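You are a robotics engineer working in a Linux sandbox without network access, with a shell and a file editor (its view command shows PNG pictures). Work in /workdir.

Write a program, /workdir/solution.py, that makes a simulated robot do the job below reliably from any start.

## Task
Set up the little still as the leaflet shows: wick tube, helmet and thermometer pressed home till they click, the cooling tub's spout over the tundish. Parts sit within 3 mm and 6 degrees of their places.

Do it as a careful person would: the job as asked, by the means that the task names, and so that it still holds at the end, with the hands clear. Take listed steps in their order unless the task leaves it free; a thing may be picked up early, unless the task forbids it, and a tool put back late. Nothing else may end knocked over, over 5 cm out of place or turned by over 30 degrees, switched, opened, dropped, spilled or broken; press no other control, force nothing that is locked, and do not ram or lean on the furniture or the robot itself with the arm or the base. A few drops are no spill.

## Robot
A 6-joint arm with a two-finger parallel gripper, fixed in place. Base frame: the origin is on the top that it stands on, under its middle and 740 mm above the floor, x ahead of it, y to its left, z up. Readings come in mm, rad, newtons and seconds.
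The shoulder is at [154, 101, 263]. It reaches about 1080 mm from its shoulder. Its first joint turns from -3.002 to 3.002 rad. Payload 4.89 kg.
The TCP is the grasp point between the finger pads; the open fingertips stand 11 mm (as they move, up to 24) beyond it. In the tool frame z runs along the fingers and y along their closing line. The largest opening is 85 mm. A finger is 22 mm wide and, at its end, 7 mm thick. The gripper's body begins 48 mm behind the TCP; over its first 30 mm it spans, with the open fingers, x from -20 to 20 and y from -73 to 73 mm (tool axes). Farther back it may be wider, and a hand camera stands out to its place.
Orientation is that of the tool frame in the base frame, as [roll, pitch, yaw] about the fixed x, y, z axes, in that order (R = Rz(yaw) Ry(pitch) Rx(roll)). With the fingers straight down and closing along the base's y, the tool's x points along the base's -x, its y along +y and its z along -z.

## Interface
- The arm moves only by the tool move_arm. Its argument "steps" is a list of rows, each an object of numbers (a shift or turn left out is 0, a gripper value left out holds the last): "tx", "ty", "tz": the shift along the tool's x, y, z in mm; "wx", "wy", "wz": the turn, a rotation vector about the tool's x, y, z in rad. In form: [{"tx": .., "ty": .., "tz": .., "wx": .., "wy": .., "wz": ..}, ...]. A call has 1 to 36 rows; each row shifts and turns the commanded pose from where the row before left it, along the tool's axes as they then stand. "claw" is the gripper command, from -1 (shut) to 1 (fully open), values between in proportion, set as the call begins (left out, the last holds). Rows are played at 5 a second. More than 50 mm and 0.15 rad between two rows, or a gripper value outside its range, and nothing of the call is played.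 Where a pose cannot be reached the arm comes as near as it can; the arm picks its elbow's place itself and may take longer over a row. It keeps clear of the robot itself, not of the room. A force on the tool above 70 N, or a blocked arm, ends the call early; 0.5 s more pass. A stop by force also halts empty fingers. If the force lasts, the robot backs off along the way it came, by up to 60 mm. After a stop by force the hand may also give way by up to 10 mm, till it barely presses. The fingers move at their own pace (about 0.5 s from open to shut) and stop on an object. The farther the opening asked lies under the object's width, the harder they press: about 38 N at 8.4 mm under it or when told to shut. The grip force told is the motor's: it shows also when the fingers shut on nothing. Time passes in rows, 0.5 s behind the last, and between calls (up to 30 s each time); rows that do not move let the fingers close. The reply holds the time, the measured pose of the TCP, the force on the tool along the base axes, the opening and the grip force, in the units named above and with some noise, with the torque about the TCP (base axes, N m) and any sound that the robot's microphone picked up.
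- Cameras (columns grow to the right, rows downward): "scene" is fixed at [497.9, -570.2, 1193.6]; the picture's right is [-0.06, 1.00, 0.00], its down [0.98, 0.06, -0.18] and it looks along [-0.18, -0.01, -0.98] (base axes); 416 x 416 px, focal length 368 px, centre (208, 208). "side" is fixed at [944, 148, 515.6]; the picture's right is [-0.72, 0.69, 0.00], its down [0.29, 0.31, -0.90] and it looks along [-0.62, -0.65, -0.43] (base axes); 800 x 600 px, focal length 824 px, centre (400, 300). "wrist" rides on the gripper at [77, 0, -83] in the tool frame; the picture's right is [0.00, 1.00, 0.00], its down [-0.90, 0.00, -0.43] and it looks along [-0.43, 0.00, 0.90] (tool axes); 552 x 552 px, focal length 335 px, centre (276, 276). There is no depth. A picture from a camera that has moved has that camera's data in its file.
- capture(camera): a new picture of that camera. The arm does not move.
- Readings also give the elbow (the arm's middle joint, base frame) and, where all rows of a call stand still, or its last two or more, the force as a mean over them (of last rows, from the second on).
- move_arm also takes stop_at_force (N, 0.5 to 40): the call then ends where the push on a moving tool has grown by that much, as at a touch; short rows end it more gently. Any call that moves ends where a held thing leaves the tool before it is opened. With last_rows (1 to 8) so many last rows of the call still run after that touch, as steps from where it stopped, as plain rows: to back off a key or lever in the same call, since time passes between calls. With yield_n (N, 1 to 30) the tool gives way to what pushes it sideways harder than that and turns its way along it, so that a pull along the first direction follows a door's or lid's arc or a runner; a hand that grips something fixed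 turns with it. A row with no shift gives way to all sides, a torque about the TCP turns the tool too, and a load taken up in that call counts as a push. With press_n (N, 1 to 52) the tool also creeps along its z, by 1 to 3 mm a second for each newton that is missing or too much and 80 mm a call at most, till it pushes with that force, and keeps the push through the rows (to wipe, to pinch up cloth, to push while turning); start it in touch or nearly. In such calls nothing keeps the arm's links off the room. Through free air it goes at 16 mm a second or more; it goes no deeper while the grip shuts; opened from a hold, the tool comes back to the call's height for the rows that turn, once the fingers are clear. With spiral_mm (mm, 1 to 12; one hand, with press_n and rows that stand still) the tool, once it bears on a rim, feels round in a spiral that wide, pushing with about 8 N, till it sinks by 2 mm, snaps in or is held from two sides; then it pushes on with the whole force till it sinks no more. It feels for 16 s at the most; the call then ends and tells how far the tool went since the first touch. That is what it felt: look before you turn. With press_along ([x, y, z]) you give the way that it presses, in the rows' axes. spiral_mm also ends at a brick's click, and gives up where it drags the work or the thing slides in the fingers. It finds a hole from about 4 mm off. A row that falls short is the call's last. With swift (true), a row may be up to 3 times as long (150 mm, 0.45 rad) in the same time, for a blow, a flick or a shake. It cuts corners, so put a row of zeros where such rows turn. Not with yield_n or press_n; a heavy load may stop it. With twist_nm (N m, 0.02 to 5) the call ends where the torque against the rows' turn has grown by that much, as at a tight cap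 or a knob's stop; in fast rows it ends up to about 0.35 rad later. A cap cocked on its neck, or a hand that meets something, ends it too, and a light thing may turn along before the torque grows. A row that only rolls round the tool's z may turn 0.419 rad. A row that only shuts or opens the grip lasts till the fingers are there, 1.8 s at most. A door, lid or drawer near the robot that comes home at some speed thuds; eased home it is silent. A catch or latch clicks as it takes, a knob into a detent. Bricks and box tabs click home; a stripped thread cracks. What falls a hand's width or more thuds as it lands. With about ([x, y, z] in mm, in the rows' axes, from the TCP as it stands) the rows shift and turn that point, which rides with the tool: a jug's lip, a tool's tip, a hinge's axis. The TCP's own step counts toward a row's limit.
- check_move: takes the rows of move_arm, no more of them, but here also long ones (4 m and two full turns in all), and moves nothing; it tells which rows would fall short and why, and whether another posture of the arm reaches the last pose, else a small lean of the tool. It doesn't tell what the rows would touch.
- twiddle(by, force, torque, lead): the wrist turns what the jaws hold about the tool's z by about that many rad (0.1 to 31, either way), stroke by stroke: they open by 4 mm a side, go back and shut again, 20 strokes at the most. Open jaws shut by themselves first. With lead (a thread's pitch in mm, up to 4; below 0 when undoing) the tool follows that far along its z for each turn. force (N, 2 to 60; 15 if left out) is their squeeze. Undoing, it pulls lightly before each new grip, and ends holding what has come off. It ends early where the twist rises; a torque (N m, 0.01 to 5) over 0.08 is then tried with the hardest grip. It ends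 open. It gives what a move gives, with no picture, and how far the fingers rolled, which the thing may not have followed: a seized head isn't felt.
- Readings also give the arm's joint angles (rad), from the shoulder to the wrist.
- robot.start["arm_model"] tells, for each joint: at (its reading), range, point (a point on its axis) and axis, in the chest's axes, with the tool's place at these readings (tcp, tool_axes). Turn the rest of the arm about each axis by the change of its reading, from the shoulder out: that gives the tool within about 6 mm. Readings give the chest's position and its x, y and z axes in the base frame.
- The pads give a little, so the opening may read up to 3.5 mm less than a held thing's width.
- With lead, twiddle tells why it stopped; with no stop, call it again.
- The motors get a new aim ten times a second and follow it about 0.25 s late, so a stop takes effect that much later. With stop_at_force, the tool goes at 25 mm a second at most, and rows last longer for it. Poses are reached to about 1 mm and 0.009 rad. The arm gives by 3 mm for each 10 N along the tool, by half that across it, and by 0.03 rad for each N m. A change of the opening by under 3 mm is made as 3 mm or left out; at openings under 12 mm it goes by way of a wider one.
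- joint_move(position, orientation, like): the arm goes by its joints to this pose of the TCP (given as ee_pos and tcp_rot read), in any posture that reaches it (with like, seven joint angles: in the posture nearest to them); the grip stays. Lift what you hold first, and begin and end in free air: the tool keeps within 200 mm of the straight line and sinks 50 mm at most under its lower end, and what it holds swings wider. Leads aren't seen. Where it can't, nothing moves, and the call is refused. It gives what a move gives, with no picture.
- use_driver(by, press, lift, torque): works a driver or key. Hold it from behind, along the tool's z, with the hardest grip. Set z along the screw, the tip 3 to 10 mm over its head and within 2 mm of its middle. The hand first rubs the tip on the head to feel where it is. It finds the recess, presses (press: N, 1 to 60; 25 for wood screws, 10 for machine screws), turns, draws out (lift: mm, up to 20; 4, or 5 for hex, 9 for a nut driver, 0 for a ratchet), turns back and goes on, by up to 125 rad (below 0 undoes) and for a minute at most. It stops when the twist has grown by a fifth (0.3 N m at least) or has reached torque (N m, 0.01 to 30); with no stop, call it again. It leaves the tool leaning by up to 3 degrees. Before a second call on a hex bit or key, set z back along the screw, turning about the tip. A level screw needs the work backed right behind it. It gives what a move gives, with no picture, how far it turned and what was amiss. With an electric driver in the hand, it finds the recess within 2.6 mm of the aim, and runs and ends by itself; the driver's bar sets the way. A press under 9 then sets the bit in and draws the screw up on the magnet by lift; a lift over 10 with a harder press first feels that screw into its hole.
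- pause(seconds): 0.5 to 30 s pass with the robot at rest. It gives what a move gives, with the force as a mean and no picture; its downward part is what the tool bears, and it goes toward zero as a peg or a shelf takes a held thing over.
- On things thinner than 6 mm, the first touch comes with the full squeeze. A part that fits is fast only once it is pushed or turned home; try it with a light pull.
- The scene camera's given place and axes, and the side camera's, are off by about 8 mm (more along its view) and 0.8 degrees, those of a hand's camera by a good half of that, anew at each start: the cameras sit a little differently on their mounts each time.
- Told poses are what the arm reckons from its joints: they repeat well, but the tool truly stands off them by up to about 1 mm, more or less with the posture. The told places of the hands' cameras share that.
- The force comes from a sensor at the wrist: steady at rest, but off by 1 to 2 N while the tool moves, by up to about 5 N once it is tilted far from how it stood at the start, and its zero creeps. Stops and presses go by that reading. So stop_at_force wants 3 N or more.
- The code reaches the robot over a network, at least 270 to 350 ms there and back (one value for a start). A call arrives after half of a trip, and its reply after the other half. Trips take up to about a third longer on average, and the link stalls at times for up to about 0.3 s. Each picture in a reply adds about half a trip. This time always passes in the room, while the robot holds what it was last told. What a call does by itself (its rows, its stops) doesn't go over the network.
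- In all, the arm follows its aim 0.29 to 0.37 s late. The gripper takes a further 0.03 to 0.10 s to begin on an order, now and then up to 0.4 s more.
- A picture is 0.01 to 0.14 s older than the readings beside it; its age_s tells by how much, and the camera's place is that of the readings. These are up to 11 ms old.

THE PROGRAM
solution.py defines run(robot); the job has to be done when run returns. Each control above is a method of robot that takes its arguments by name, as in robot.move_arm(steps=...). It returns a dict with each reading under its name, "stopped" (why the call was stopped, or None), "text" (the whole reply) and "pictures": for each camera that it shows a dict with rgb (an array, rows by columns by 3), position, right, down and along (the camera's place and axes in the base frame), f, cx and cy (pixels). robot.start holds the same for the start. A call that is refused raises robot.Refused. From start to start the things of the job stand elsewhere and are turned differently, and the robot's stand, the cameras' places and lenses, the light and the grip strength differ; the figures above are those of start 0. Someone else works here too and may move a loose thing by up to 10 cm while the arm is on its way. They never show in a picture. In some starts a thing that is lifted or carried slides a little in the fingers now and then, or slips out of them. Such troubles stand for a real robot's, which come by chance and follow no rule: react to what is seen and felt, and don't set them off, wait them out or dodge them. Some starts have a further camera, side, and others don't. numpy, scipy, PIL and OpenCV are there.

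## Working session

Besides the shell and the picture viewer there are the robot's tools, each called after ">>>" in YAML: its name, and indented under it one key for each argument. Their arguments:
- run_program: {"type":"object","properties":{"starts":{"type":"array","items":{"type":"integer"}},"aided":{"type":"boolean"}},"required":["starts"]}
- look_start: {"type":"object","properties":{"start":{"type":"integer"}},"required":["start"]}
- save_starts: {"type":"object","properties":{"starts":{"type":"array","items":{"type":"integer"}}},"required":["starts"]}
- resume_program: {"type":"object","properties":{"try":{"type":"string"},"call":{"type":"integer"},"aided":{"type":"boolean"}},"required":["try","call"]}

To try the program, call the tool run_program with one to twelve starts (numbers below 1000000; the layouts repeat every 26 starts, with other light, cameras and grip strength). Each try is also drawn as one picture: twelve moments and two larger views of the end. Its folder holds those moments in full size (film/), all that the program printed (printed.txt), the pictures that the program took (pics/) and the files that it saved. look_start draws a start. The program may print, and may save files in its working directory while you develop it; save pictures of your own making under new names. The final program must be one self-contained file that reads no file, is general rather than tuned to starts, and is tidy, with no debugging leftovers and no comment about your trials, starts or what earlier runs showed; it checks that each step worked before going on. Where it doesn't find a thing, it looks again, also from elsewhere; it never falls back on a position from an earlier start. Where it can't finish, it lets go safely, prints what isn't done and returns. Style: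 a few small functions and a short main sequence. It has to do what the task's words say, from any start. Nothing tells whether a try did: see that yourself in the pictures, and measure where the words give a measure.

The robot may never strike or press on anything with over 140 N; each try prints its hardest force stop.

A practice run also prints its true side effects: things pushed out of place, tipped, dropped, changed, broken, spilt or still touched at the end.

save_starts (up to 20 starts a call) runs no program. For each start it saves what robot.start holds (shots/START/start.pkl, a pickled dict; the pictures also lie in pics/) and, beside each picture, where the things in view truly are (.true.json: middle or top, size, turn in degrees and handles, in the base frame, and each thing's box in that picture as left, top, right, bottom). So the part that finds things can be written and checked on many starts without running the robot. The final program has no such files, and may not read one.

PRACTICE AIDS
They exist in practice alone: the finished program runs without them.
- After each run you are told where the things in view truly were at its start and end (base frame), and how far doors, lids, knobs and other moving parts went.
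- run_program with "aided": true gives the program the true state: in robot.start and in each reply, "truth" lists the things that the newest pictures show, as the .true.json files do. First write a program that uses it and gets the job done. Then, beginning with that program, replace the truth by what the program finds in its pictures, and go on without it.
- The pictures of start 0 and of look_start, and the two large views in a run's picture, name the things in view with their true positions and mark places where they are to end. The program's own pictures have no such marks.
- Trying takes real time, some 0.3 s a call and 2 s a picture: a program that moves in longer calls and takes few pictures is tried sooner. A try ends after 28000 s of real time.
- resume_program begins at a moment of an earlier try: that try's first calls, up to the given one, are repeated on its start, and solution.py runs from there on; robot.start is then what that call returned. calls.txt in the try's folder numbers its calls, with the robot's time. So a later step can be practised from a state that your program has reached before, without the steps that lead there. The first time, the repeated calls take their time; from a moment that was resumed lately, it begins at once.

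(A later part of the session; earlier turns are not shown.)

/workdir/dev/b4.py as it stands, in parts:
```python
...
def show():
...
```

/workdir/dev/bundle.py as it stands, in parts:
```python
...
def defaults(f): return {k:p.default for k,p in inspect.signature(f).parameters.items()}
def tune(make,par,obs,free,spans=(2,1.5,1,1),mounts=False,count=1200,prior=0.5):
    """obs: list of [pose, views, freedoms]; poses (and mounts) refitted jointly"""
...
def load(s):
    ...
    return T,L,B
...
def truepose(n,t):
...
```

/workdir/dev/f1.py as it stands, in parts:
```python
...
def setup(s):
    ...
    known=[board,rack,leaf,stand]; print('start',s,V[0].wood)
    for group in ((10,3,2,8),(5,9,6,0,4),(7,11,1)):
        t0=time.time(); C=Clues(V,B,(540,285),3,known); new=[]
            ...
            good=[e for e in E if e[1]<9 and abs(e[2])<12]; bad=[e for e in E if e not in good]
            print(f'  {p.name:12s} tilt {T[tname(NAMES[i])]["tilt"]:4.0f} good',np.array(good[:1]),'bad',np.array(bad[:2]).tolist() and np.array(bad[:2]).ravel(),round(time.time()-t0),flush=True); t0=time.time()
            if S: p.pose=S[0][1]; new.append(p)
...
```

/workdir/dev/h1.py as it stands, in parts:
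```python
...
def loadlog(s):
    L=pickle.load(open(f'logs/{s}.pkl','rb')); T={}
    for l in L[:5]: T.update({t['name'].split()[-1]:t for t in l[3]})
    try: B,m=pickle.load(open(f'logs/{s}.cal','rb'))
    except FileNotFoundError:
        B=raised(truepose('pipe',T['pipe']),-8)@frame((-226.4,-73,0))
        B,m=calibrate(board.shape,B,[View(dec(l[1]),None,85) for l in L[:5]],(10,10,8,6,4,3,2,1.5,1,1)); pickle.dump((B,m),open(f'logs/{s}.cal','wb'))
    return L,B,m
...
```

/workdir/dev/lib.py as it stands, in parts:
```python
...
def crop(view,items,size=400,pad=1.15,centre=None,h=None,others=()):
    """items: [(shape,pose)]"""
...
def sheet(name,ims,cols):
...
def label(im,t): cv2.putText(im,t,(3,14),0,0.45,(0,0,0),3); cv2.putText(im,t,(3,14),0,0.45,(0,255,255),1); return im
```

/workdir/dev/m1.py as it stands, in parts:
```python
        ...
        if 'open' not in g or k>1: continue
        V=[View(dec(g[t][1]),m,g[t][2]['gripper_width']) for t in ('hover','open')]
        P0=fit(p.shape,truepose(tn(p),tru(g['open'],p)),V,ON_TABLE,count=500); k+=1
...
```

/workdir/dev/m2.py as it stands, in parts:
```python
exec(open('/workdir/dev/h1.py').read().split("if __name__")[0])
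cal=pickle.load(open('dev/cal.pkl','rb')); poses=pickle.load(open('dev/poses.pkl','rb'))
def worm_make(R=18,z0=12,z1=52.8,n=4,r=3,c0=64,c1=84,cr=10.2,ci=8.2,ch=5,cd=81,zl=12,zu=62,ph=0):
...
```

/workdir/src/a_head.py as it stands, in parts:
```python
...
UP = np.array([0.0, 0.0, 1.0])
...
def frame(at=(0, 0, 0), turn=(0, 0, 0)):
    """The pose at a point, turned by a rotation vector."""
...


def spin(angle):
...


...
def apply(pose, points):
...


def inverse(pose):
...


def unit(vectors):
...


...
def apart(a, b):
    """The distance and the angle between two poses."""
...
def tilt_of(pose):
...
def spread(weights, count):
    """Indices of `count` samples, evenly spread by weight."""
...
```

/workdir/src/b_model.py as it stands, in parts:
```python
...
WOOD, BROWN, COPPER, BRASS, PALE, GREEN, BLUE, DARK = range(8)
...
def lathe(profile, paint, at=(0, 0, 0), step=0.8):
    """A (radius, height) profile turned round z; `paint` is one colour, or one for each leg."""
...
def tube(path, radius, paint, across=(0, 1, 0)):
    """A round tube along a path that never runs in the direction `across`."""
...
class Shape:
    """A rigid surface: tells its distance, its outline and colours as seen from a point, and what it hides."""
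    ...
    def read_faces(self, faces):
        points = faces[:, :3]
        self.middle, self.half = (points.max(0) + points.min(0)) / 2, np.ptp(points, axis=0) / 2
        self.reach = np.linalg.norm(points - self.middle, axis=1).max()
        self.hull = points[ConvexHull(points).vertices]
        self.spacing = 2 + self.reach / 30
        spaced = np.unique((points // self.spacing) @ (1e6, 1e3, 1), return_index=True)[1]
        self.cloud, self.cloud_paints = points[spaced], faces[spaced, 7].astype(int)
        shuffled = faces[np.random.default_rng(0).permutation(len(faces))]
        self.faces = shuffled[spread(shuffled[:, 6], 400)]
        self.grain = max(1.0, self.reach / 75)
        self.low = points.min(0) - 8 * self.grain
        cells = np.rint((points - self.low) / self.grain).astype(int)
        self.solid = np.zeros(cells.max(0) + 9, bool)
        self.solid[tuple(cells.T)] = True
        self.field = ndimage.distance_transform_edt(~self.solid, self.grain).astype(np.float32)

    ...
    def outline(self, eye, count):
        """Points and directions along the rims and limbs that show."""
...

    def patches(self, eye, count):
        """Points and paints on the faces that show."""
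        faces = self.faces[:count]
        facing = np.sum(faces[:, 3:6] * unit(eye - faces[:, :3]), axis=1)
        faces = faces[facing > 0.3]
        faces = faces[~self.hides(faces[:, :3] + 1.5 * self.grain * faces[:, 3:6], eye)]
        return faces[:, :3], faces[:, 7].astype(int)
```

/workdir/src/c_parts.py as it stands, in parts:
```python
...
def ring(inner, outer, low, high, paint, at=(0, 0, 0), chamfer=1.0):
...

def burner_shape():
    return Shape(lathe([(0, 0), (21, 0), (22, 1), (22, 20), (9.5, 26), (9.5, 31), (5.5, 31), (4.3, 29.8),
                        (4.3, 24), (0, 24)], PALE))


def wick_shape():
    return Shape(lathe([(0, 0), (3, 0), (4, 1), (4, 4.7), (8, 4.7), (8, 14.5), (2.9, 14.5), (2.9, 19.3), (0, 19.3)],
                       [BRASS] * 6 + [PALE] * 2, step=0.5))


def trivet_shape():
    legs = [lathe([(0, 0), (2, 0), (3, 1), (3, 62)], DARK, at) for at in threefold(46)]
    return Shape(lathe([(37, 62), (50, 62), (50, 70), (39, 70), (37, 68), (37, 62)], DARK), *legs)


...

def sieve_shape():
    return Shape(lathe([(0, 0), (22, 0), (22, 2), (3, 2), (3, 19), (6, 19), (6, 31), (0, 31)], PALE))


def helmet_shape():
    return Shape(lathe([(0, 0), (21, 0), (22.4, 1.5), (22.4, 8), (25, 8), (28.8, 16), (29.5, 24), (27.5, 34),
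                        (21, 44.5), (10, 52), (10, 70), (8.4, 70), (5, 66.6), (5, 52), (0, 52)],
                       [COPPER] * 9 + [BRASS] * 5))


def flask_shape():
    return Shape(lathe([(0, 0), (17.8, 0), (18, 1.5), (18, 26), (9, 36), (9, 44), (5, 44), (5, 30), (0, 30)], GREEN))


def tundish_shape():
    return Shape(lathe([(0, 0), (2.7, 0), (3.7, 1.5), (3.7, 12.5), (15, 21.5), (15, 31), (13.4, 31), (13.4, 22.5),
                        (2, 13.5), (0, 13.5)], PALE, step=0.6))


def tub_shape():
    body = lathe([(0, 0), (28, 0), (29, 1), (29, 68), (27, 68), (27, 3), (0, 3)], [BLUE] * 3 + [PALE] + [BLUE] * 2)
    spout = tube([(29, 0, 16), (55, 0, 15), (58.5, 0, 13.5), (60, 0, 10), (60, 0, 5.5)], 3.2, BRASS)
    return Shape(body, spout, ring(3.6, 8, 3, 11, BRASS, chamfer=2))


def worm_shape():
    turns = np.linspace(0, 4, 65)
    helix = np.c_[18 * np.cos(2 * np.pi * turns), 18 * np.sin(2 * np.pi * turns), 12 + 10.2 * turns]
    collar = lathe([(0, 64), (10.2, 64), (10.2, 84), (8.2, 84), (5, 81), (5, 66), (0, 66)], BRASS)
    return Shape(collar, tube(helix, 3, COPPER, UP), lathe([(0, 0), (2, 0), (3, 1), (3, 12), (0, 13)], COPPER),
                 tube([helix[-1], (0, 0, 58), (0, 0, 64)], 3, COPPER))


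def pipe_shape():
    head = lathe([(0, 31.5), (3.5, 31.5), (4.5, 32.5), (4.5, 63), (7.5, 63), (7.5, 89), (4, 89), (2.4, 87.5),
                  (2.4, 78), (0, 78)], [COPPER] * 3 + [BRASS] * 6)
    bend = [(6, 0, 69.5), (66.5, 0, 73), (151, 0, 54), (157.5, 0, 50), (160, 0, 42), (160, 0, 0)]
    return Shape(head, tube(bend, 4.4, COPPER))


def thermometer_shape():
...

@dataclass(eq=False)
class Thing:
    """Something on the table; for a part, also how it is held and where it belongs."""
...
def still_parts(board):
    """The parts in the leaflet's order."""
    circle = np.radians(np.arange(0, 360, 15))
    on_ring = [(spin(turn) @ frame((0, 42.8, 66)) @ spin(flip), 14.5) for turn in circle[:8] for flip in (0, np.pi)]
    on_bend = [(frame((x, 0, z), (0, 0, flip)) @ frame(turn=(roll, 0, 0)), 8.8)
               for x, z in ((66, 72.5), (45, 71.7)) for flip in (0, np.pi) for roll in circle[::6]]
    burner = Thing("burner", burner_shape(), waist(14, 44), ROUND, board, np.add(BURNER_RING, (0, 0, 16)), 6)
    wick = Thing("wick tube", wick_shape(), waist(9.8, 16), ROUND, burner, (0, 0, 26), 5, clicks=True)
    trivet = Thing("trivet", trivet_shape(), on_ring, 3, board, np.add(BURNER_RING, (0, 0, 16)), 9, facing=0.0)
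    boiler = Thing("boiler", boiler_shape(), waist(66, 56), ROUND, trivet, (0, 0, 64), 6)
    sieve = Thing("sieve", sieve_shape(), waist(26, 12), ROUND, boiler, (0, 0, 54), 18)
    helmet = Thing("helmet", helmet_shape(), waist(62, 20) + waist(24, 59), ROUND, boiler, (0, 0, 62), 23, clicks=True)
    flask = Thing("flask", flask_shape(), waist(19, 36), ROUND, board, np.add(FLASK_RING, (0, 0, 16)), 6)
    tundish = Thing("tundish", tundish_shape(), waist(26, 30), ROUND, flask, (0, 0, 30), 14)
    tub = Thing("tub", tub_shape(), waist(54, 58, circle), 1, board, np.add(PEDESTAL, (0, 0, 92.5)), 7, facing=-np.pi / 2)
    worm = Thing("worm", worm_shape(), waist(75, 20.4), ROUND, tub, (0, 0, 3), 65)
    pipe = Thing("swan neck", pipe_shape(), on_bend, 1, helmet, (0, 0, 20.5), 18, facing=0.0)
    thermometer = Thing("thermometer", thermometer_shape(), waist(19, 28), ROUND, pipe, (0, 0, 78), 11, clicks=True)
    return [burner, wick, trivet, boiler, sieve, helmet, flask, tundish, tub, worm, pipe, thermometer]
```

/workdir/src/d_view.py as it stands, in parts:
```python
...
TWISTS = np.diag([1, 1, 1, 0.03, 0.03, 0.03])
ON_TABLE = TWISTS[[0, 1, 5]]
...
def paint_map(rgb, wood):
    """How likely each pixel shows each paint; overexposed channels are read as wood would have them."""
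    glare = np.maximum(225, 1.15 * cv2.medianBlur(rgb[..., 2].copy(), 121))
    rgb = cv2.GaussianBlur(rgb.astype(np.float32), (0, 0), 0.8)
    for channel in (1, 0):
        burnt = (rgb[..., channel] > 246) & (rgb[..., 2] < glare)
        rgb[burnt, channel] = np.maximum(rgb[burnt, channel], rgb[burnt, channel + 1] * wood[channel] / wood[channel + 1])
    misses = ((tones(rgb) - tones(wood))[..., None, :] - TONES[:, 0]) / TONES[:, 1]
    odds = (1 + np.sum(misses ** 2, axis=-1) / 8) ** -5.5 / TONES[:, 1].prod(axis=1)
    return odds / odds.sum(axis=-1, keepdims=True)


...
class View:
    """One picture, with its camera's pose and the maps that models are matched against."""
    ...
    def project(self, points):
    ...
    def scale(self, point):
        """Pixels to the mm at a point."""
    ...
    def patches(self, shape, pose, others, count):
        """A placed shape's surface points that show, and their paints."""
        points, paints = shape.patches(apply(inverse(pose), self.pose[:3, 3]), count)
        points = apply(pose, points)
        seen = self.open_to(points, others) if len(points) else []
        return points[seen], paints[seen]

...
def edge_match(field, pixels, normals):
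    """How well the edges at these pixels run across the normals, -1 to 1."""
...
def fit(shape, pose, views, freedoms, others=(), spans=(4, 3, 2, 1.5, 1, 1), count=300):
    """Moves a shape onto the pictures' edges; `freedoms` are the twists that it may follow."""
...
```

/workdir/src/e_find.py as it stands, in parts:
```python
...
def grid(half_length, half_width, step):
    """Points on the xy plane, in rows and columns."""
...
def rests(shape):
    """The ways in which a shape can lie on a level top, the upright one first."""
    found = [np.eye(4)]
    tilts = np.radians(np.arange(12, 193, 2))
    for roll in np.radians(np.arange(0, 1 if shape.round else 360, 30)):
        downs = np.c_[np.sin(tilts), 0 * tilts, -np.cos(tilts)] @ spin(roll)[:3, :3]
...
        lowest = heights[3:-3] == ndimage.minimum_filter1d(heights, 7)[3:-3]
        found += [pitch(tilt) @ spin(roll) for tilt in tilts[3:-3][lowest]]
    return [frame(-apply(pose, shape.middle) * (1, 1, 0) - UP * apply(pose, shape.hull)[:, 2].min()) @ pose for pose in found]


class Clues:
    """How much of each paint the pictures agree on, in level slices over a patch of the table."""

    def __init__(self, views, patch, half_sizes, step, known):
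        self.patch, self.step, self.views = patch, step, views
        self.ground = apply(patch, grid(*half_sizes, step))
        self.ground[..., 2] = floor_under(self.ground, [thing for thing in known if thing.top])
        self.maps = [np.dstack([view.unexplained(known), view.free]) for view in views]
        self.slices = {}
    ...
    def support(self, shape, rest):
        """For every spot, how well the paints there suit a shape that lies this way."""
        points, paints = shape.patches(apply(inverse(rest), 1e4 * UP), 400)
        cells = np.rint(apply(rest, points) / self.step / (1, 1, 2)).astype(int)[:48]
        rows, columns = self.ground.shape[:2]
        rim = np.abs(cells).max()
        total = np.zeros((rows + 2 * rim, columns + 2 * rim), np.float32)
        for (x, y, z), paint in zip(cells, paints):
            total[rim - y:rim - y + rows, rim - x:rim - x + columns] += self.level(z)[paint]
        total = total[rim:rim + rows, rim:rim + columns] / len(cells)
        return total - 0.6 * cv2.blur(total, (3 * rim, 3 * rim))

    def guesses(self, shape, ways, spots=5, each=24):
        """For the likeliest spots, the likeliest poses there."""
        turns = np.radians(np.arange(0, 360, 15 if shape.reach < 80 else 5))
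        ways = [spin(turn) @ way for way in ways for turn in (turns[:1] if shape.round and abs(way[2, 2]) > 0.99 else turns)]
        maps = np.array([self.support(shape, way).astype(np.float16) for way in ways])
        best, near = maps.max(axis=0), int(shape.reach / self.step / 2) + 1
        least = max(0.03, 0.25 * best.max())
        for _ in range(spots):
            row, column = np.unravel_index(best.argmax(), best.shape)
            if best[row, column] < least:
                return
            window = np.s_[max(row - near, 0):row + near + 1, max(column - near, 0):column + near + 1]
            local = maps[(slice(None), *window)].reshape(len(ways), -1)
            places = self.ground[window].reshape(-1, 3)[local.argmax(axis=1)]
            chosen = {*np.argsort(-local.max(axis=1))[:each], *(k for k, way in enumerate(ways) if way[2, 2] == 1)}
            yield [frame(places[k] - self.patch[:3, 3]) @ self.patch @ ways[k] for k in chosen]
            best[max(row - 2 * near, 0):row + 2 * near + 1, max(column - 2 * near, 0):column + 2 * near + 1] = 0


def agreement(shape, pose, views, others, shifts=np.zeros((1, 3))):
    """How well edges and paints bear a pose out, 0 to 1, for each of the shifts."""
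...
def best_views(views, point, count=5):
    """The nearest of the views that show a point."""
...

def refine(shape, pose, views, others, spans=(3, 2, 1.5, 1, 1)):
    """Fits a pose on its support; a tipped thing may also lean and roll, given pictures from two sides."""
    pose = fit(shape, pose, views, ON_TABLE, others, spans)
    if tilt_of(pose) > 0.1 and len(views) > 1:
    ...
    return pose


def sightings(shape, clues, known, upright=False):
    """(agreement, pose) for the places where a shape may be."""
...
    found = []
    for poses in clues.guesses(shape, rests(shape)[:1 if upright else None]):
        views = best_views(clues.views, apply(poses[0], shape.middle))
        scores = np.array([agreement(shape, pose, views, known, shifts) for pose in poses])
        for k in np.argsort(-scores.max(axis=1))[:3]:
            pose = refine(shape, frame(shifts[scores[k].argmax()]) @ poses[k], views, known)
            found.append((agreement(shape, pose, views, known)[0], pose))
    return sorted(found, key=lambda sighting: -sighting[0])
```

View /workdir/view/g1.png

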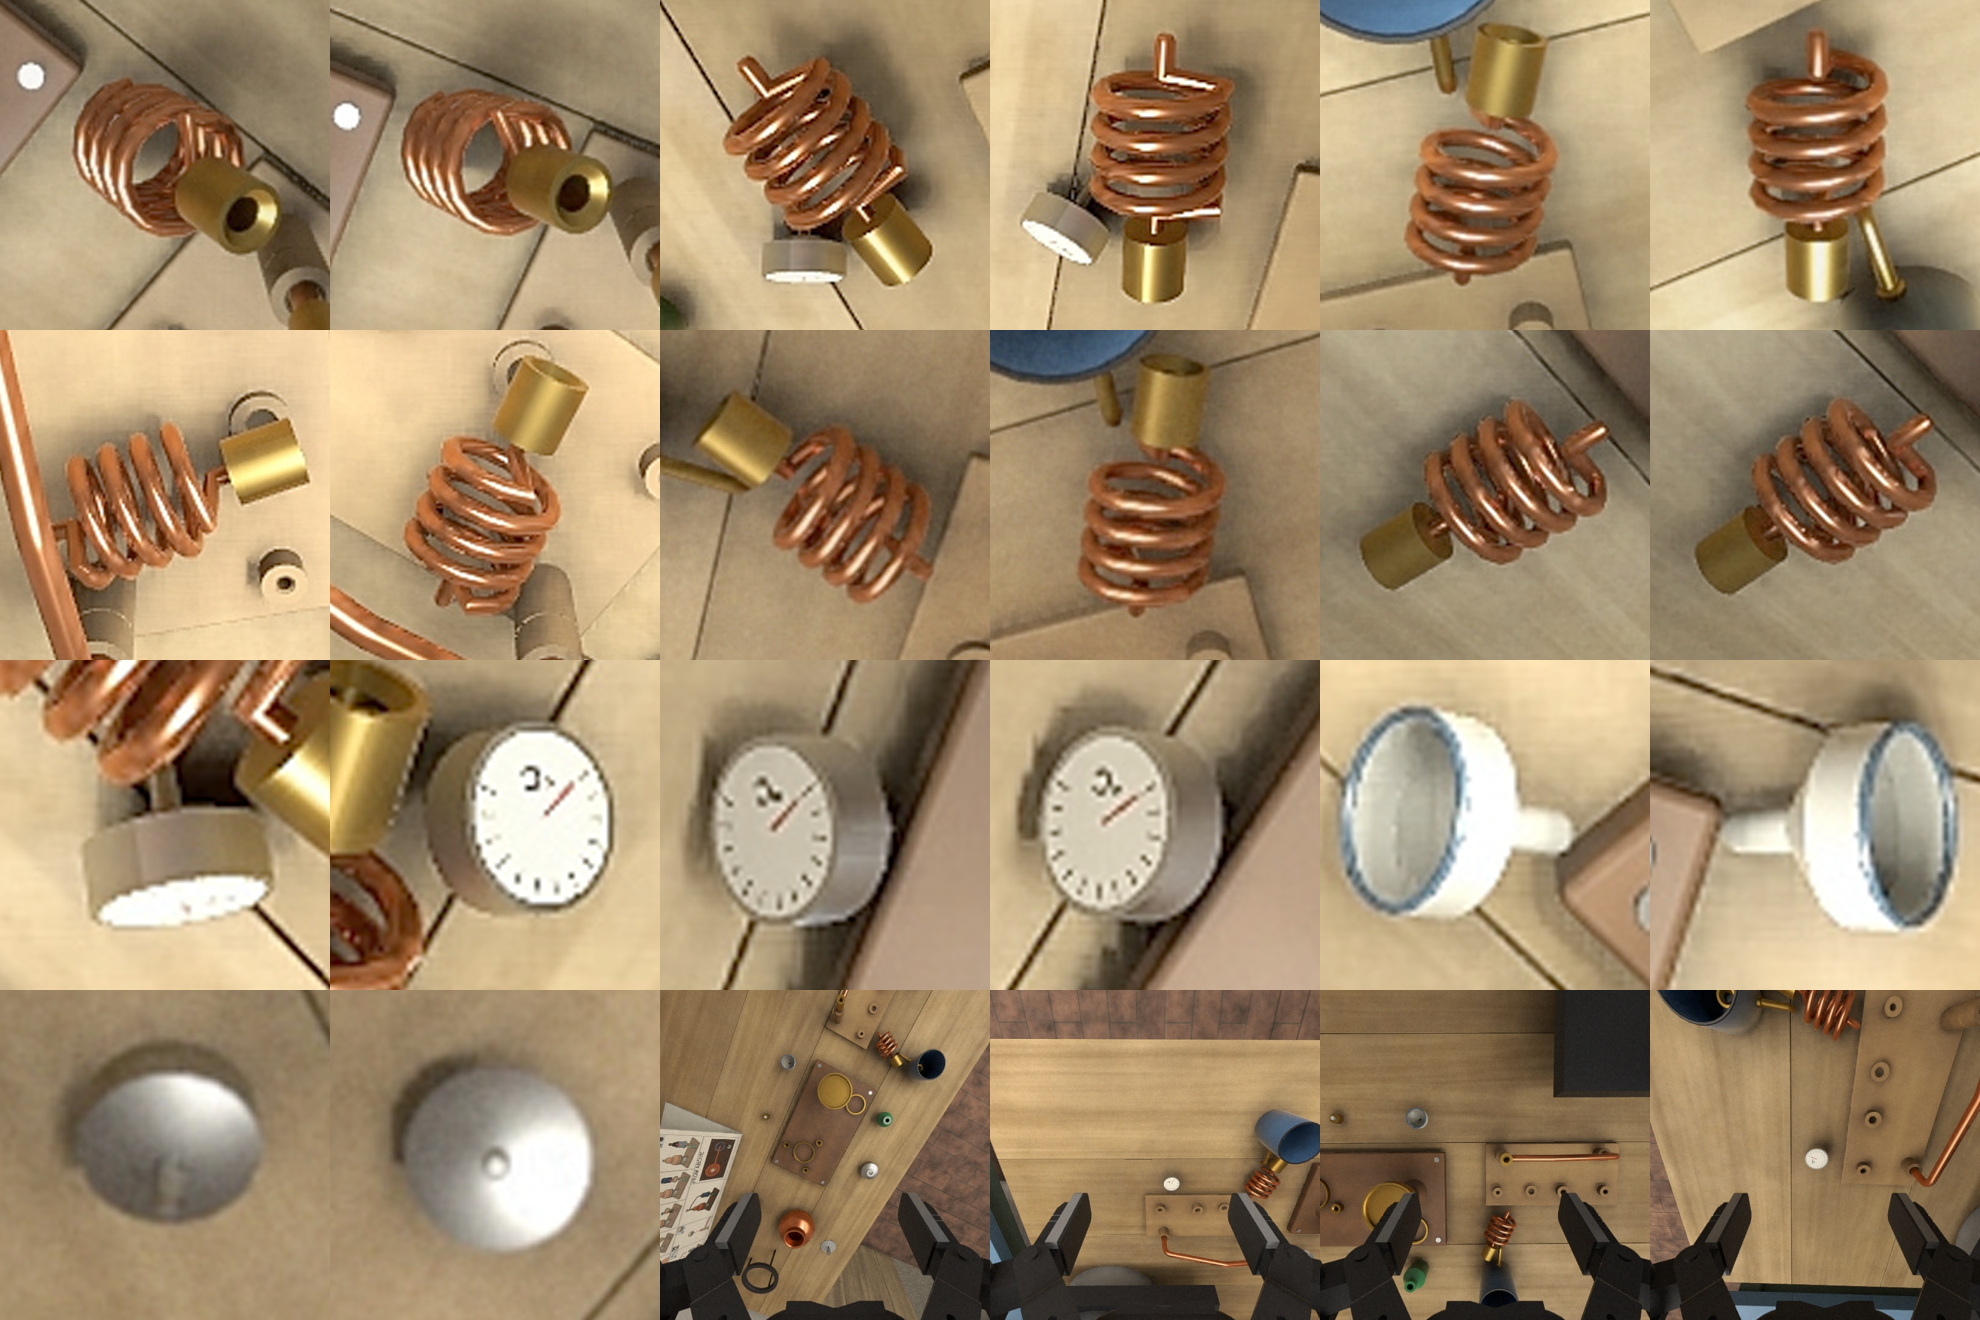

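```bash
cd /workdir; cat > dev/m3.py <<'E'
exec(open('/workdir/dev/f1.py').read().split("if __name__")[0])
def worm_make(R=18,z0=13,z1=55,n=4,r=3,c0=65,c1=84,cr=10.2,ci=8.2,ch=5,cd=81,zl=11,zu=60,sr=3):
    t=np.linspace(0,1,49); a=2*np.pi*n*t
    helix=np.c_[R*np.cos(a),R*np.sin(a),z0+(z1-z0)*t]
    return Shape(lathe([(0,c0),(cr,c0),(cr,c1),(ci,c1),(ch,cd),(ch,66),(0,66)],BRASS),tube(np.vstack([(0,0,zl),helix,(0,0,zu)]),r,COPPER,UP),lathe([(0,0),(2,0),(sr,1),(sr,12),(0,13)],COPPER),lathe([(sr,zu),(sr,c0)],COPPER))
sh=worm_make(); obs=[]; p=parts[9]
for s in (56,59,60,33,74,57,68,21,23):
    T,L,V,B=setup(s); c=np.array(T['worm']['centre']); W=best_views(V,c,6)
    C=Clues(W,frame((*c[:2],0)),(90,90),3,[board,rack]); sc,po=sightings(sh,C,[board,rack])[0]
    best=max([(agreement(sh,q,W,[])[0],k,q) for k in range(12) for q in [fit(sh,po@spin(k*np.pi/6),W,TWISTS,spans=(3,2,1.5,1))]]); print(s,sc,best[0],np.degrees(tilt_of(best[2])),apply(best[2],sh.middle)-c,flush=True)
    obs.append([best[2],W,TWISTS])
par=tune(worm_make,defaults(worm_make),obs,['R','z0','z1','r','c0','cr','zl','zu','sr','ci','ch','cd'],spans=(2,2,1.5,1.5,1,1))
sh=worm_make(**par); print([agreement(sh,o[0],o[1],[])[0].round(2) for o in obs])
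sheet('g1',[crop(o[1][k],[(sh,o[0])],size=330,pad=1.1) for o in obs[:6] for k in (0,1)],6)
E
python dev/m3.py
```

```text
56 0.3798179696201392 0.40845237430475323 89.41734212516063 [-1.03  0.18  1.12]
59 0.4406101281084453 0.4838327143631126 91.46756835053331 [-0.94  0.78  0.04]
60 0.4364459215824574 0.4373413294191386 90.26756272549818 [-0.16  0.5   1.07]
33 0.43302977961415534 0.43364097306180693 90.9646235487569 [-1.18  1.05  1.18]
74 0.4890506578822051 0.45393471525126755 89.77105931060031 [ 1.01 -0.46  0.78]
57 0.4249554123612578 0.4173140645944462 0.7461091403130784 [0.59 0.67 1.23]
68 0.40421445818593765 0.43148104008656635 0.045404406893068794 [ 0.87 -0.92  0.36]
21 0.3925223737659079 0.39407635376089695 0.31514031408636184 [0.67 0.26 0.42]
23 0.4448074462040125 0.4665938370529097 0.07968365310351187 [ 0.34 -0.62  0.38]
{'R': 18.1, 'z0': 13.41, 'z1': 53.04, 'r': 2.74, 'c0': 62.83, 'cr': 10.11, 'zl': 10.77, 'zu': 58.82, 'sr': 2.92, 'ci': 7.97, 'ch': 5.01, 'cd': 80.52} rms 0.356
[np.float64(0.5), np.float64(0.55), np.float64(0.58), np.float64(0.55), np.float64(0.53), np.float64(0.43), np.float64(0.45), np.float64(0.42), np.float64(0.5)]
```

View /workdir/view/g1.png

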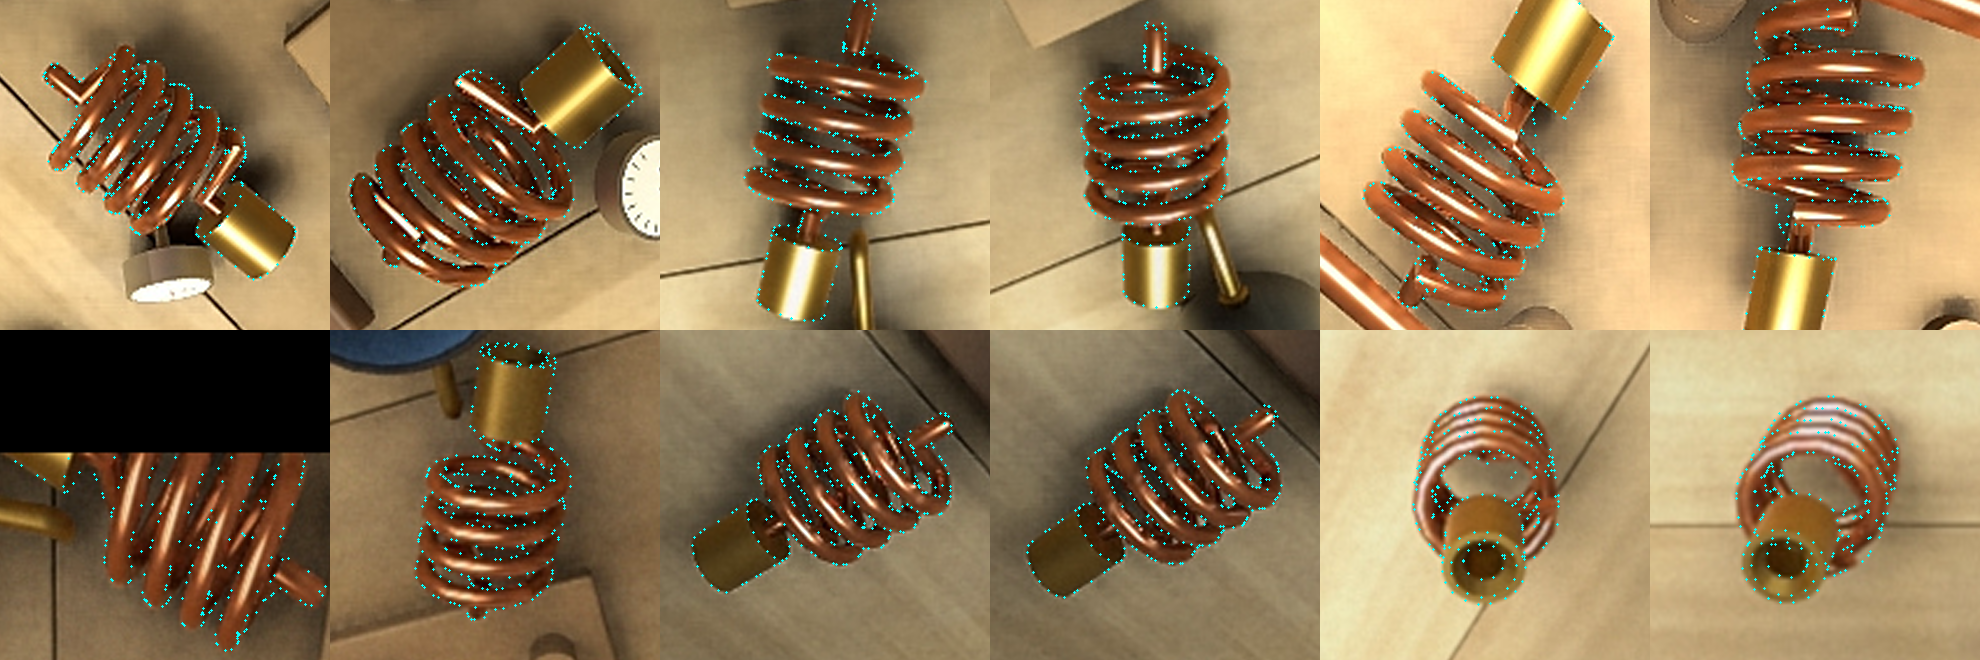

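```bash
cd /workdir; cat > dev/m4.py <<'E'
exec(open('/workdir/dev/f1.py').read().split("if __name__")[0])
exec(open('/workdir/dev/m3.py').read().split("sh=worm_make()")[0].split('\n',1)[1])
poses=pickle.load(open('dev/poses.pkl','rb'))
def wick_make(R=8,z0=4.7,z1=14.2,r=2.6,z2=19): return Shape(lathe([(0,0),(3,0),(4,1),(4,z0),(R,z0),(R,z1),(r,z1),(r,z2),(0,z2)],[BRASS]*6+[PALE]*2,step=.5))
def thermo_make(R=14,z0=11,z1=13,z2=24): return Shape(lathe([(0,0),(1.4,0),(2,.8),(2,z0),(R,z1),(R,z2),(0,z2)],PALE,step=.6))
def tund_make(R=15,z0=12.5,z1=21.5,z2=31,ri=13.4,zi=22.5,h=1.6,zh=13.5): return Shape(lathe([(0,0),(2.7,0),(3.7,1.5),(3.7,z0),(R,z1),(R,z2),(ri,z2),(ri,zi),(h,zh),(0,zh)],PALE,step=.6))
def pipe_make(hr=7.5,h0=63,h1=89,hi=4,hh=2.4,hd=87.5,r=4.4,z0=69.5,x1=66.5,z1=73,x2=151,z2=54,x3=157.5,z3=50,x4=160,z4=42,lr=4.5):
    return Shape(lathe([(0,31.5),(3.5,31.5),(lr,32.5),(lr,h0),(hr,h0),(hr,h1),(hi,h1),(hh,hd),(hh,78),(0,78)],[COPPER]*3+[BRASS]*6),tube([(6,0,z0),(x1,0,z1),(x2,0,z2),(x3,0,z3),(x4,0,z4),(x4,0,0)],r,COPPER))
def tub_make(R=29,H=68,ri=27,sr=3.2,z0=16,x1=55,z1=15,x3=60,z3=5.5,so=8,si=3.6,sh=11,sc=2):
    return Shape(lathe([(0,0),(28,0),(R,1),(R,H),(ri,H),(ri,6),(26.3,4.2),(25,3.3),(23,3),(0,3)],PALE),tube([(29,0,z0),(x1,0,z1),(x3-1.5,0,z1-1.5),(x3,0,z1-5),(x3,0,z3)],sr,BRASS),ring(si,so,3,sh,BRASS,chamfer=sc))
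def burner_make(R=22,z1=20,r=9.5,z2=26,z3=31,c=5.5,h=4.3,zc=29.8): return Shape(lathe([(0,0),(21,0),(R,1),(R,z1),(r,z2),(r,z3),(c,z3),(h,zc),(h,24),(0,24)],PALE))
def helmet_make(r=10,z0=52,z1=70,c=8.4,h=5,zc=66.6,r1=28.8,r2=29.5,r3=27.5,r4=21): return Shape(lathe([(0,0),(21,0),(22.4,1.5),(22.4,8),(25,8),(r1,16),(r2,24),(r3,34),(r4,44.5),(r,z0),(r,z1),(c,z1),(h,zc),(h,52),(0,52)],[COPPER]*9+[BRASS]*5))
def flask_make(R=18,z1=26,r=9,z2=36,z3=44,h=5): return Shape(lathe([(0,0),(17.8,0),(R,1.5),(R,z1),(r,z2),(r,z3),(h,z3),(h,30),(0,30)],GREEN))
def sieve_make(R=22,t=2,r=3,z1=19,k=6,z2=31): return Shape(lathe([(0,0),(R,0),(R,t),(r,t),(r,z1),(k,z1),(k,z2),(0,z2)],PALE))
M={9:worm_make,1:wick_make,11:thermo_make,7:tund_make,10:pipe_make,8:tub_make,0:burner_make,5:helmet_make,6:flask_make,4:sieve_make}
which=list(map(int,sys.argv[1:])); obs={i:[] for i in which}
def lite(v): v.paints=v.soft_edges=None; return v
for s in (57,59,62,66,19,21,33,35,55):
    T,L,V,B=setup(s); V=[lite(v) for v in V]
    for i in which:
        p=parts[i]; po=poses[s].get(p.name)
        if po is not None: obs[i].append([po,best_views(V,apply(po,p.shape.middle),5),ON_TABLE,[Thing('r',rack.shape,pose=rack.pose)] if i==10 else []])
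def tn(p): return {'wick tube':'tube','swan neck':'pipe'}.get(p.name,p.name)
for s in ('a26','a27','a41'):
    L=pickle.load(open(f'logs/{s}.pkl','rb')); B,m=pickle.load(open(f'logs/{s}.cal','rb'))
    for i in which:
        p=parts[i]; g={l[0].split()[-1]:l for l in L[::-1] if l[0].startswith(p.name)}
        V=[lite(View(dec(g[t][1]),m,g[t][2]['gripper_width'],np.float32([170,140,100]))) for t in ('hover','open')]
        t=[t for t in g['open'][3] if t['name'].endswith(tn(p))][0]
        if not t['tilt']: obs[i].append([fit(p.shape,truepose(tn(p),t),V,ON_TABLE,count=500),V,ON_TABLE,[]])
for i in which:
    par=defaults(M[i])
    if i==9:
        par.update(z0=14,z1=54,r=2.8,c0=63.5); sh=M[i](**par)
        for o in obs[i]: o[0]=max([(np.mean([edge_match(v.edges,v.project(a),b).mean() for v in o[1] for a,b in [v.outline(sh,q,[],300)]]),k,q) for k in range(8) for q in [fit(sh,o[0]@spin(k*np.pi/4),o[1],ON_TABLE,spans=(2,1.5,1))]])[2]
    print(parts[i].name,len(obs[i]),end=' '); tune(M[i],par,obs[i],[k for k in par if k!='n'],spans=(1.5,1.5,1,1,1),prior=3)
E
(python dev/m4.py 9 1 11 7 4 & python dev/m4.py 10 8 0 5 6; wait) 2>&1 | tail -30
```

```text
worm 8 {'R': 18.18, 'z0': 14.07, 'z1': 53.61, 'r': 2.75, 'c0': 63.71, 'c1': 84.47, 'cr': 10.23, 'ci': 7.97, 'ch': 5.01, 'cd': 81.27, 'zl': 11.28, 'zu': 58.94, 'sr': 3.19} rms 0.362
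wick tube 11 {'R': 8.05, 'z0': 6.29, 'z1': 15.23, 'r': 2.89, 'z2': 19.49} rms 0.337
swan neck 12 {'hr': 7.44, 'h0': 64.69, 'h1': 89.63, 'hi': 3.94, 'hh': 2.6, 'hd': 87.73, 'r': 4.33, 'z0': 70.77, 'x1': 60.38, 'z1': 74.65, 'x2': 150.82, 'z2': 54.66, 'x3': 156.29, 'z3': 50.42, 'x4': 159.88, 'z4': 42.69, 'lr': 4.25} rms 0.352
thermometer 12 {'R': 14.05, 'z0': 11.05, 'z1': 14.45, 'z2': 24.31} rms 0.38
tundish 12 {'R': 15.37, 'z0': 13.24, 'z1': 23.07, 'z2': 31.66, 'ri': 13.31, 'zi': 24.03, 'h': 1.69, 'zh': 12.54} rms 0.372
sieve 12 {'R': 22.08, 't': 3.53, 'r': 2.84, 'z1': 20.81, 'k': 5.99, 'z2': 31.23} rms 0.39
tub 12 {'R': 28.92, 'H': 68.53, 'ri': 26.87, 'sr': 2.9, 'z0': 16.66, 'x1': 54.48, 'z1': 15.21, 'x3': 59.73, 'z3': 5.62, 'so': 8.64, 'si': 3.41, 'sh': 10.87, 'sc': 2.51} rms 0.379
burner 12 {'R': 21.93, 'z1': 20.31, 'r': 9.69, 'z2': 27.01, 'z3': 31.49, 'c': 5.5, 'h': 4.62, 'zc': 29.95} rms 0.352
helmet 12 {'r': 10.21, 'z0': 53.01, 'z1': 70.49, 'c': 7.89, 'h': 4.97, 'zc': 67.23, 'r1': 28.48, 'r2': 29.65, 'r3': 27.57, 'r4': 22.02} rms 0.389
flask 12 {'R': 17.9, 'z1': 26.23, 'r': 9.06, 'z2': 36.77, 'z3': 44.38, 'h': 4.77} rms 0.351
```

```bash
cd /workdir; python - <<'E'
s=open('src/c_parts.py').read()
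a=s.index('def burner_shape'); b=s.index('def trivet_shape')
s=s[:a]+'''def burner_shape():
    return Shape(lathe([(0, 0), (21, 0), (22, 1), (22, 20), (9.6, 26.5), (9.6, 31), (5.5, 31), (4.5, 29.6),
                        (4.5, 24), (0, 24)], PALE))


def wick_shape():
    return Shape(lathe([(0, 0), (3, 0), (4, 1), (4, 5.4), (8, 5.4), (8, 14.8), (2.8, 14.8), (2.8, 19), (0, 19)],
                       [BRASS] * 6 + [PALE] * 2, step=0.5))


'''+s[b:]
a=s.index('def sieve_shape'); b=s.index('@dataclass')
s=s[:a]+'''def sieve_shape():
    return Shape(lathe([(0, 0), (22, 0), (22, 3), (2.9, 3), (2.9, 20.4), (6, 20.4), (6, 31), (0, 31)], PALE))


def helmet_shape():
    return Shape(lathe([(0, 0), (21, 0), (22.4, 1.5), (22.4, 8), (25, 8), (28.5, 16), (29.6, 24), (27.5, 34),
                        (21.8, 44.2), (10.1, 52.5), (10.1, 70), (8, 70), (5, 66.8), (5, 52), (0, 52)],
                       [COPPER] * 9 + [BRASS] * 5))


def flask_shape():
    return Shape(lathe([(0, 0), (17.8, 0), (18, 1.5), (18, 26), (9, 36.3), (9, 44), (4.8, 44), (4.8, 30), (0, 30)], GREEN))


def tundish_shape():
    return Shape(lathe([(0, 0), (2.7, 0), (3.7, 1.5), (3.7, 12.8), (15.2, 22.6), (15.2, 31.1), (13.3, 31.1),
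                        (13.3, 23.5), (1.7, 12.3), (0, 12.3)], [PALE] * 5 + [BLUE] + [PALE] * 3, step=0.6))


def tub_shape():
    body = lathe([(0, 0), (28, 0), (29, 1), (29, 68), (26.9, 68), (26.9, 6), (26.3, 4.3), (25, 3.3), (23, 3), (0, 3)],
                 [PALE] * 4 + [BLUE] * 5)
    spout = tube([(29, 0, 16.2), (54.6, 0, 14.8), (58.4, 0, 13.3), (59.8, 0, 10), (59.8, 0, 5.2)], 3, BRASS)
    return Shape(body, spout, ring(3.5, 8.5, 3, 10.5, BRASS, chamfer=2.4))


def worm_shape():
    turns = np.linspace(0, 4, 49)
    helix = np.c_[18.1 * np.cos(2 * np.pi * turns), 18.1 * np.sin(2 * np.pi * turns), 13.6 + 9.9 * turns]
    collar = lathe([(0, 58), (3, 58), (3, 63.3), (10.1, 63.3), (10.1, 84), (8, 84), (5, 80.8), (5, 66), (0, 66)],
                   [COPPER] * 2 + [BRASS] * 6)
    return Shape(collar, tube([(0, 0, 10.8), *helix, (0, 0, 58.5)], 2.8, COPPER, UP),
                 lathe([(0, 0), (2, 0), (3, 1), (3, 12), (0, 13)], COPPER))


def pipe_shape():
    head = lathe([(0, 31.5), (3.5, 31.5), (4.3, 32.5), (4.3, 64), (7.5, 64), (7.5, 89), (4, 89), (2.5, 87.3),
                  (2.5, 78), (0, 78)], [COPPER] * 3 + [BRASS] * 6)
    bend = [(6, 0, 70.3), (60, 0, 74.2), (150.8, 0, 54.2), (156.5, 0, 50), (160, 0, 42.3), (160, 0, 0)]
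    return Shape(head, tube(bend, 4.35, COPPER))


def thermometer_shape():
    return Shape(lathe([(0, 0), (1.4, 0), (2, 0.8), (2, 11), (14, 14), (14, 24), (0, 24)], PALE, step=0.6))


'''+s[b:]
s=s.replace("for x, z in ((66, 72.5), (45, 71.7))","for x, z in ((62, 73.7), (45, 73.1))")
s=s.replace("(0, 0, 92.5)), 7","(0, 0, 92)), 7").replace("tub, (0, 0, 3), 65","tub, (0, 0, 4), 65").replace("helmet, (0, 0, 20.5), 18","helmet, (0, 0, 20), 18")
open('src/c_parts.py','w').write(s)

s=open('src/b_model.py').read()
s=s.replace('''        self.faces = shuffled[spread(shuffled[:, 6], 400)]
''','''        paints = shuffled[:, 7].astype(int)
        self.faces = shuffled[spread(shuffled[:, 6] / np.sqrt(np.bincount(paints, shuffled[:, 6])[paints]), 400)]
''')
s=s.replace('''    def patches(self, eye, count):
        """Points and paints on the faces that show."""
        faces = self.faces[:count]
        facing = np.sum(faces[:, 3:6] * unit(eye - faces[:, :3]), axis=1)
        faces = faces[facing > 0.3]
''','''    def patches(self, eye, up, count):
        """Points and paints on the faces that show, but for pale walls: they mirror the table."""
        faces = self.faces[:count]
        facing = np.sum(faces[:, 3:6] * unit(eye - faces[:, :3]), axis=1)
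        faces = faces[(facing > 0.3) & ((faces[:, 7] != PALE) | (faces[:, 3:6] @ up > 0.3))]
''')
open('src/b_model.py','w').write(s)
s=open('src/d_view.py').read()
s=s.replace("shape.patches(apply(inverse(pose), self.pose[:3, 3]), count)","shape.patches(apply(inverse(pose), self.pose[:3, 3]), pose[2, :3], count)")
open('src/d_view.py','w').write(s)
s=open('src/e_find.py').read()
s=s.replace("shape.patches(apply(inverse(rest), 1e4 * UP), 400)","shape.patches(apply(inverse(rest), 1e4 * UP), rest[2, :3], 400)")
s=s.replace("heights = np.max((shape.hull - shape.middle) @ downs.T, axis=0)","heights = np.max((shape.hull - shape.middle * (1, 1, 0.9)) @ downs.T, axis=0)")
s=s.replace('''        turns = np.radians(np.arange(0, 360, 15 if shape.reach < 80 else 5))
        ways = [spin(turn) @ way for way in ways for turn in (turns[:1] if shape.round and abs(way[2, 2]) > 0.99 else turns)]
''','''        ways = [spin(turn) @ way for way in ways for turn in headings(shape, way)]
''')
s=s.replace('''class Clues:''','''def headings(shape, rest):
    """The turns about the vertical that are worth telling apart."""
    if shape.round and abs(rest[2, 2]) > 0.99:
        return [0.0]
    return np.radians(np.arange(0, 360, 6 if shape.reach > 50 and rest[2, 2] == 1 else 15))


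class Clues:''')
s=s.replace('''            chosen = {*np.argsort(-local.max(axis=1))[:each], *(k for k, way in enumerate(ways) if way[2, 2] == 1)}
            yield [frame(places[k] - self.patch[:3, 3]) @ self.patch @ ways[k] for k in chosen]
''','''            order = np.argsort(-local.max(axis=1))
            chosen = {*order[:each], *[k for k in order if ways[k][2, 2] == 1][:each // 2]}
            yield [frame(places[k] - self.patch[:3, 3]) @ self.patch @ ways[k] for k in chosen]
''')
a=s.index('def refine')
s=s[:a]+'''def sightings(shape, clues, known, upright=False):
    """(agreement, pose) for the places where a shape may be, the best first; upright ones are favoured."""
    shifts = grid(3 * clues.step, 3 * clues.step, clues.step / 2).reshape(-1, 3)
    found = []
    for poses in clues.guesses(shape, rests(shape)[:1 if upright else None]):
        views = best_views(clues.views, apply(poses[0], shape.middle))
        favour = np.array([1 if pose[2, 2] > 0.99 else 0.85 for pose in poses])
        scores = np.array([agreement(shape, pose, views, known, shifts) for pose in poses])
        for k in np.argsort(-scores.max(axis=1) * favour)[:4]:
            pose = fit(shape, frame(shifts[scores[k].argmax()]) @ poses[k], views, ON_TABLE, known, (4, 3, 2, 1.5, 1), 200)
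            found.append((favour[k] * agreement(shape, pose, views, known)[0], pose))
    return sorted(found, key=lambda sighting: -sighting[0])


'''
open('src/e_find.py','w').write(s)
s=open('dev/f1.py').read()
s=s.replace("((10,3,2,8),(5,9,6,0,4),(7,11,1))","((3,2,8,5,6),(10,0,4),(9,7,11,1))")
s=s.replace("""            print(f'  {p.name:12s} tilt""","""            if not good or good[0][0]<.4 or bad and bad[0][0]>.75*good[0][0]: print(f'  {p.name:12s} tilt""")
open('dev/f1.py','w').write(s)
E
python dev/f1.py; (python dev/f1.py 60 55 56 57 59 62 66 > /tmp/a.txt 2>&1 & python dev/f1.py 68 19 21 23 33 35 74 > /tmp/b.txt 2>&1; wait) & sleep 560; cat /tmp/a.txt /tmp/b.txt
```

```text
burner True 26 4 [0, 90, 140, 180]
wick tube True 10 5 [0, 50, 90, 140, 180]
trivet False 61 25 [0, 68, 84, 88, 180]
boiler True 54 3 [0, 120, 180]
sieve True 27 3 [0, 120, 180]
helmet True 41 3 [0, 116, 180]
flask True 28 4 [0, 90, 116, 180]
tundish True 22 3 [0, 62, 180]
tub False 57 25 [0, 90, 94, 114, 122, 180]
worm False 43 25 [0, 90, 180]
swan neck False 97 14 [0, 22, 84, 88, 156, 166, 168, 180]
thermometer True 18 3 [0, 48, 180]
start 60 [194. 164. 115.]
  worm         tilt   90 good [[0.38 1.09 0.  ]] bad [  0.11 436.2   90.     0.11 436.2   90.  ] 6
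  thermometer  tilt   47 good [[0.33 3.58 1.  ]] bad [  0.26 140.81 -47.     0.23 475.61 -47.  ] 7
  wick tube    tilt    0 good [[0.34 0.45 0.  ]] bad [ 0.18  6.39 50.    0.17  6.29 50.  ] 4
start 55 [171. 148. 107.]
  tub          tilt    0 good [] bad [ 0.14 29.38  0.    0.14 32.77  0.  ] 13
  worm         tilt   30 good [] bad [  0.17   2.59 -30.     0.16   3.2  -30.  ] 6
start 56 [160. 134.  90.]
  tub          tilt    0 good [[0.08 8.01 0.  ]] bad [ 0.14 11.21  0.    0.09 11.75  0.  ] 16
  thermometer  tilt   48 good [[0.33 6.17 0.  ]] bad [  0.4  103.31 -48.     0.22  95.38   0.  ] 20
start 57 [179. 154. 111.]
  tub          tilt    0 good [] bad [  0.2  272.71  90.     0.18 289.71  90.  ] 16
  worm         tilt    0 good [[0.39 0.98 0.  ]] bad [  0.11 729.57  90.     0.11 725.18   0.  ] 5
start 59 [149. 129.  90.]
  worm         tilt   90 good [[0.39 2.74 0.  ]] bad [  0.08 479.01 -90.     0.08 482.77 -90.  ] 9
  thermometer  tilt    0 good [[0.63 1.05 0.  ]] bad [  0.53 329.41   0.     0.41   4.02  48.  ] 6
start 62 [187. 153. 101.]
  tundish      tilt    0 good [[0.58 0.87 0.  ]] bad [  0.47  85.08   0.     0.39  91.74 180.  ] 8
  thermometer  tilt    0 good [[0.77 1.1  0.  ]] bad [ 0.68  5.49 48.    0.68  5.49 48.  ] 1
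  wick tube    tilt   90 good [[0.21 0.55 0.  ]] bad [ 0.21  5.76 50.    0.18  6.18 50.  ] 5
start 66 [133. 114.  83.]
  tub          tilt    0 good [] bad [  0.18 305.18  90.     0.17 289.91  90.  ] 16
  worm         tilt   90 good [[0.38 1.13 0.  ]] bad [ 0.1  62.56  0.    0.08 61.91  0.  ] 6
  thermometer  tilt    0 good [[0.65 0.41 0.  ]] bad [  0.51 177.3    0.     0.34   7.32  48.  ] 6
start 68 [200. 158. 102.]
  tub          tilt    0 good [] bad [  0.1  228.08  94.     0.09 261.93 180.  ] 13
  sieve        tilt    0 good [] bad [  0.32 398.68   0.     0.32 400.81   0.  ] 12
start 19 [140. 110.  69.]
  tub          tilt    0 good [[0.62 5.41 0.  ]] bad [ 0.61 15.27  0.    0.6  14.59  0.  ] 16
  worm         tilt    0 good [[0.38 0.22 0.  ]] bad [  0.18 508.22   0.     0.11 519.06   0.  ] 6
  tundish      tilt    0 good [[0.62 0.23 0.  ]] bad [  0.47 352.68   0.     0.47 352.68   0.  ] 4
  thermometer  tilt    0 good [[0.76 0.48 0.  ]] bad [  0.64 355.26   0.     0.63 355.25   0.  ] 3
start 21 [141. 113.  77.]
  worm         tilt    0 good [[0.4  0.62 0.  ]] bad [  0.1  643.41 180.     0.1  643.41 180.  ] 8
start 23 [152. 124.  86.]
  thermometer  tilt  180 good [[0.44 0.6  0.  ]] bad [   0.49  320.34 -180.      0.37  329.23 -132.  ] 13
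start 33 [150. 121.  83.]
  tub          tilt    0 good [[0.71 0.51 0.  ]] bad [  0.65  22.71   0.     0.09 338.52 180.  ] 23
  worm         tilt   90 good [[0.36 2.88 0.  ]] bad [  0.13 492.19 -90.     0.11 495.36   0.  ] 8
  thermometer  tilt    0 good [[0.58 0.41 0.  ]] bad [  0.53 328.8    0.     0.31   6.11  48.  ] 6
start 35 [180. 144.  98.]
  tub          tilt    0 good [] bad [  0.14  10.87   0.     0.11  12.85 114.  ] 17
  thermometer  tilt    0 good [[0.63 0.89 0.  ]] bad [  0.53 465.41   0.     0.53 465.4    0.  ] 12
start 74 [155. 138. 105.]
  tub          tilt    0 good [] bad [  0.1  393.54  90.     0.1  340.62 180.  ] 17
  burner       tilt    0 good [] bad [  0.25 166.34   0.     0.19 300.73   0.  ] 11
```

```bash
cd /workdir; python - <<'E'
s=open('src/d_view.py').read()
s=s.replace("glare = np.maximum(225, 1.15 * cv2.medianBlur(rgb[..., 2].copy(), 121))","glare = np.clip(1.1 * cv2.medianBlur(rgb[..., 2].copy(), 121), 225, 252)")
open('src/d_view.py','w').write(s)
E
cat > dev/f2.py <<'E'
exec(open('/workdir/dev/f1.py').read().split("if __name__")[0])
pal=np.array([(90,90,90),(60,60,140),(0,90,255),(0,230,230),(255,255,255),(0,200,0),(255,80,0),(0,0,0)],np.float32)
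ims=[]
for a in sys.argv[1:]:
    s,n=a.split(':'); T,L,V,B=setup(int(s)); V=[v for v,l in zip(V,L) if l[0] in('high','cal','survey')]; c=np.array(T[n]['centre']); W=best_views(V,c,5); h=max(T[n]['size'])*.5+15
    row=[]
    for v in W:
        row.append(crop(v,[],size=180,centre=v.project(c),h=h*v.scale(c))); v.rgb=(v.paints@pal).astype(np.uint8)[...,::-1]; row.append(crop(v,[],size=180,centre=v.project(c),h=h*v.scale(c)))
    label(row[0],a); ims+=row+[row[0]*0]*(10-len(row))
sheet('g1',ims,10)
E
python dev/f2.py 68:sieve 74:burner 68:tub 57:tub 62:tube 60:tube 56:thermometer 60:thermometer 23:thermometer
```

```text
(no output)
```

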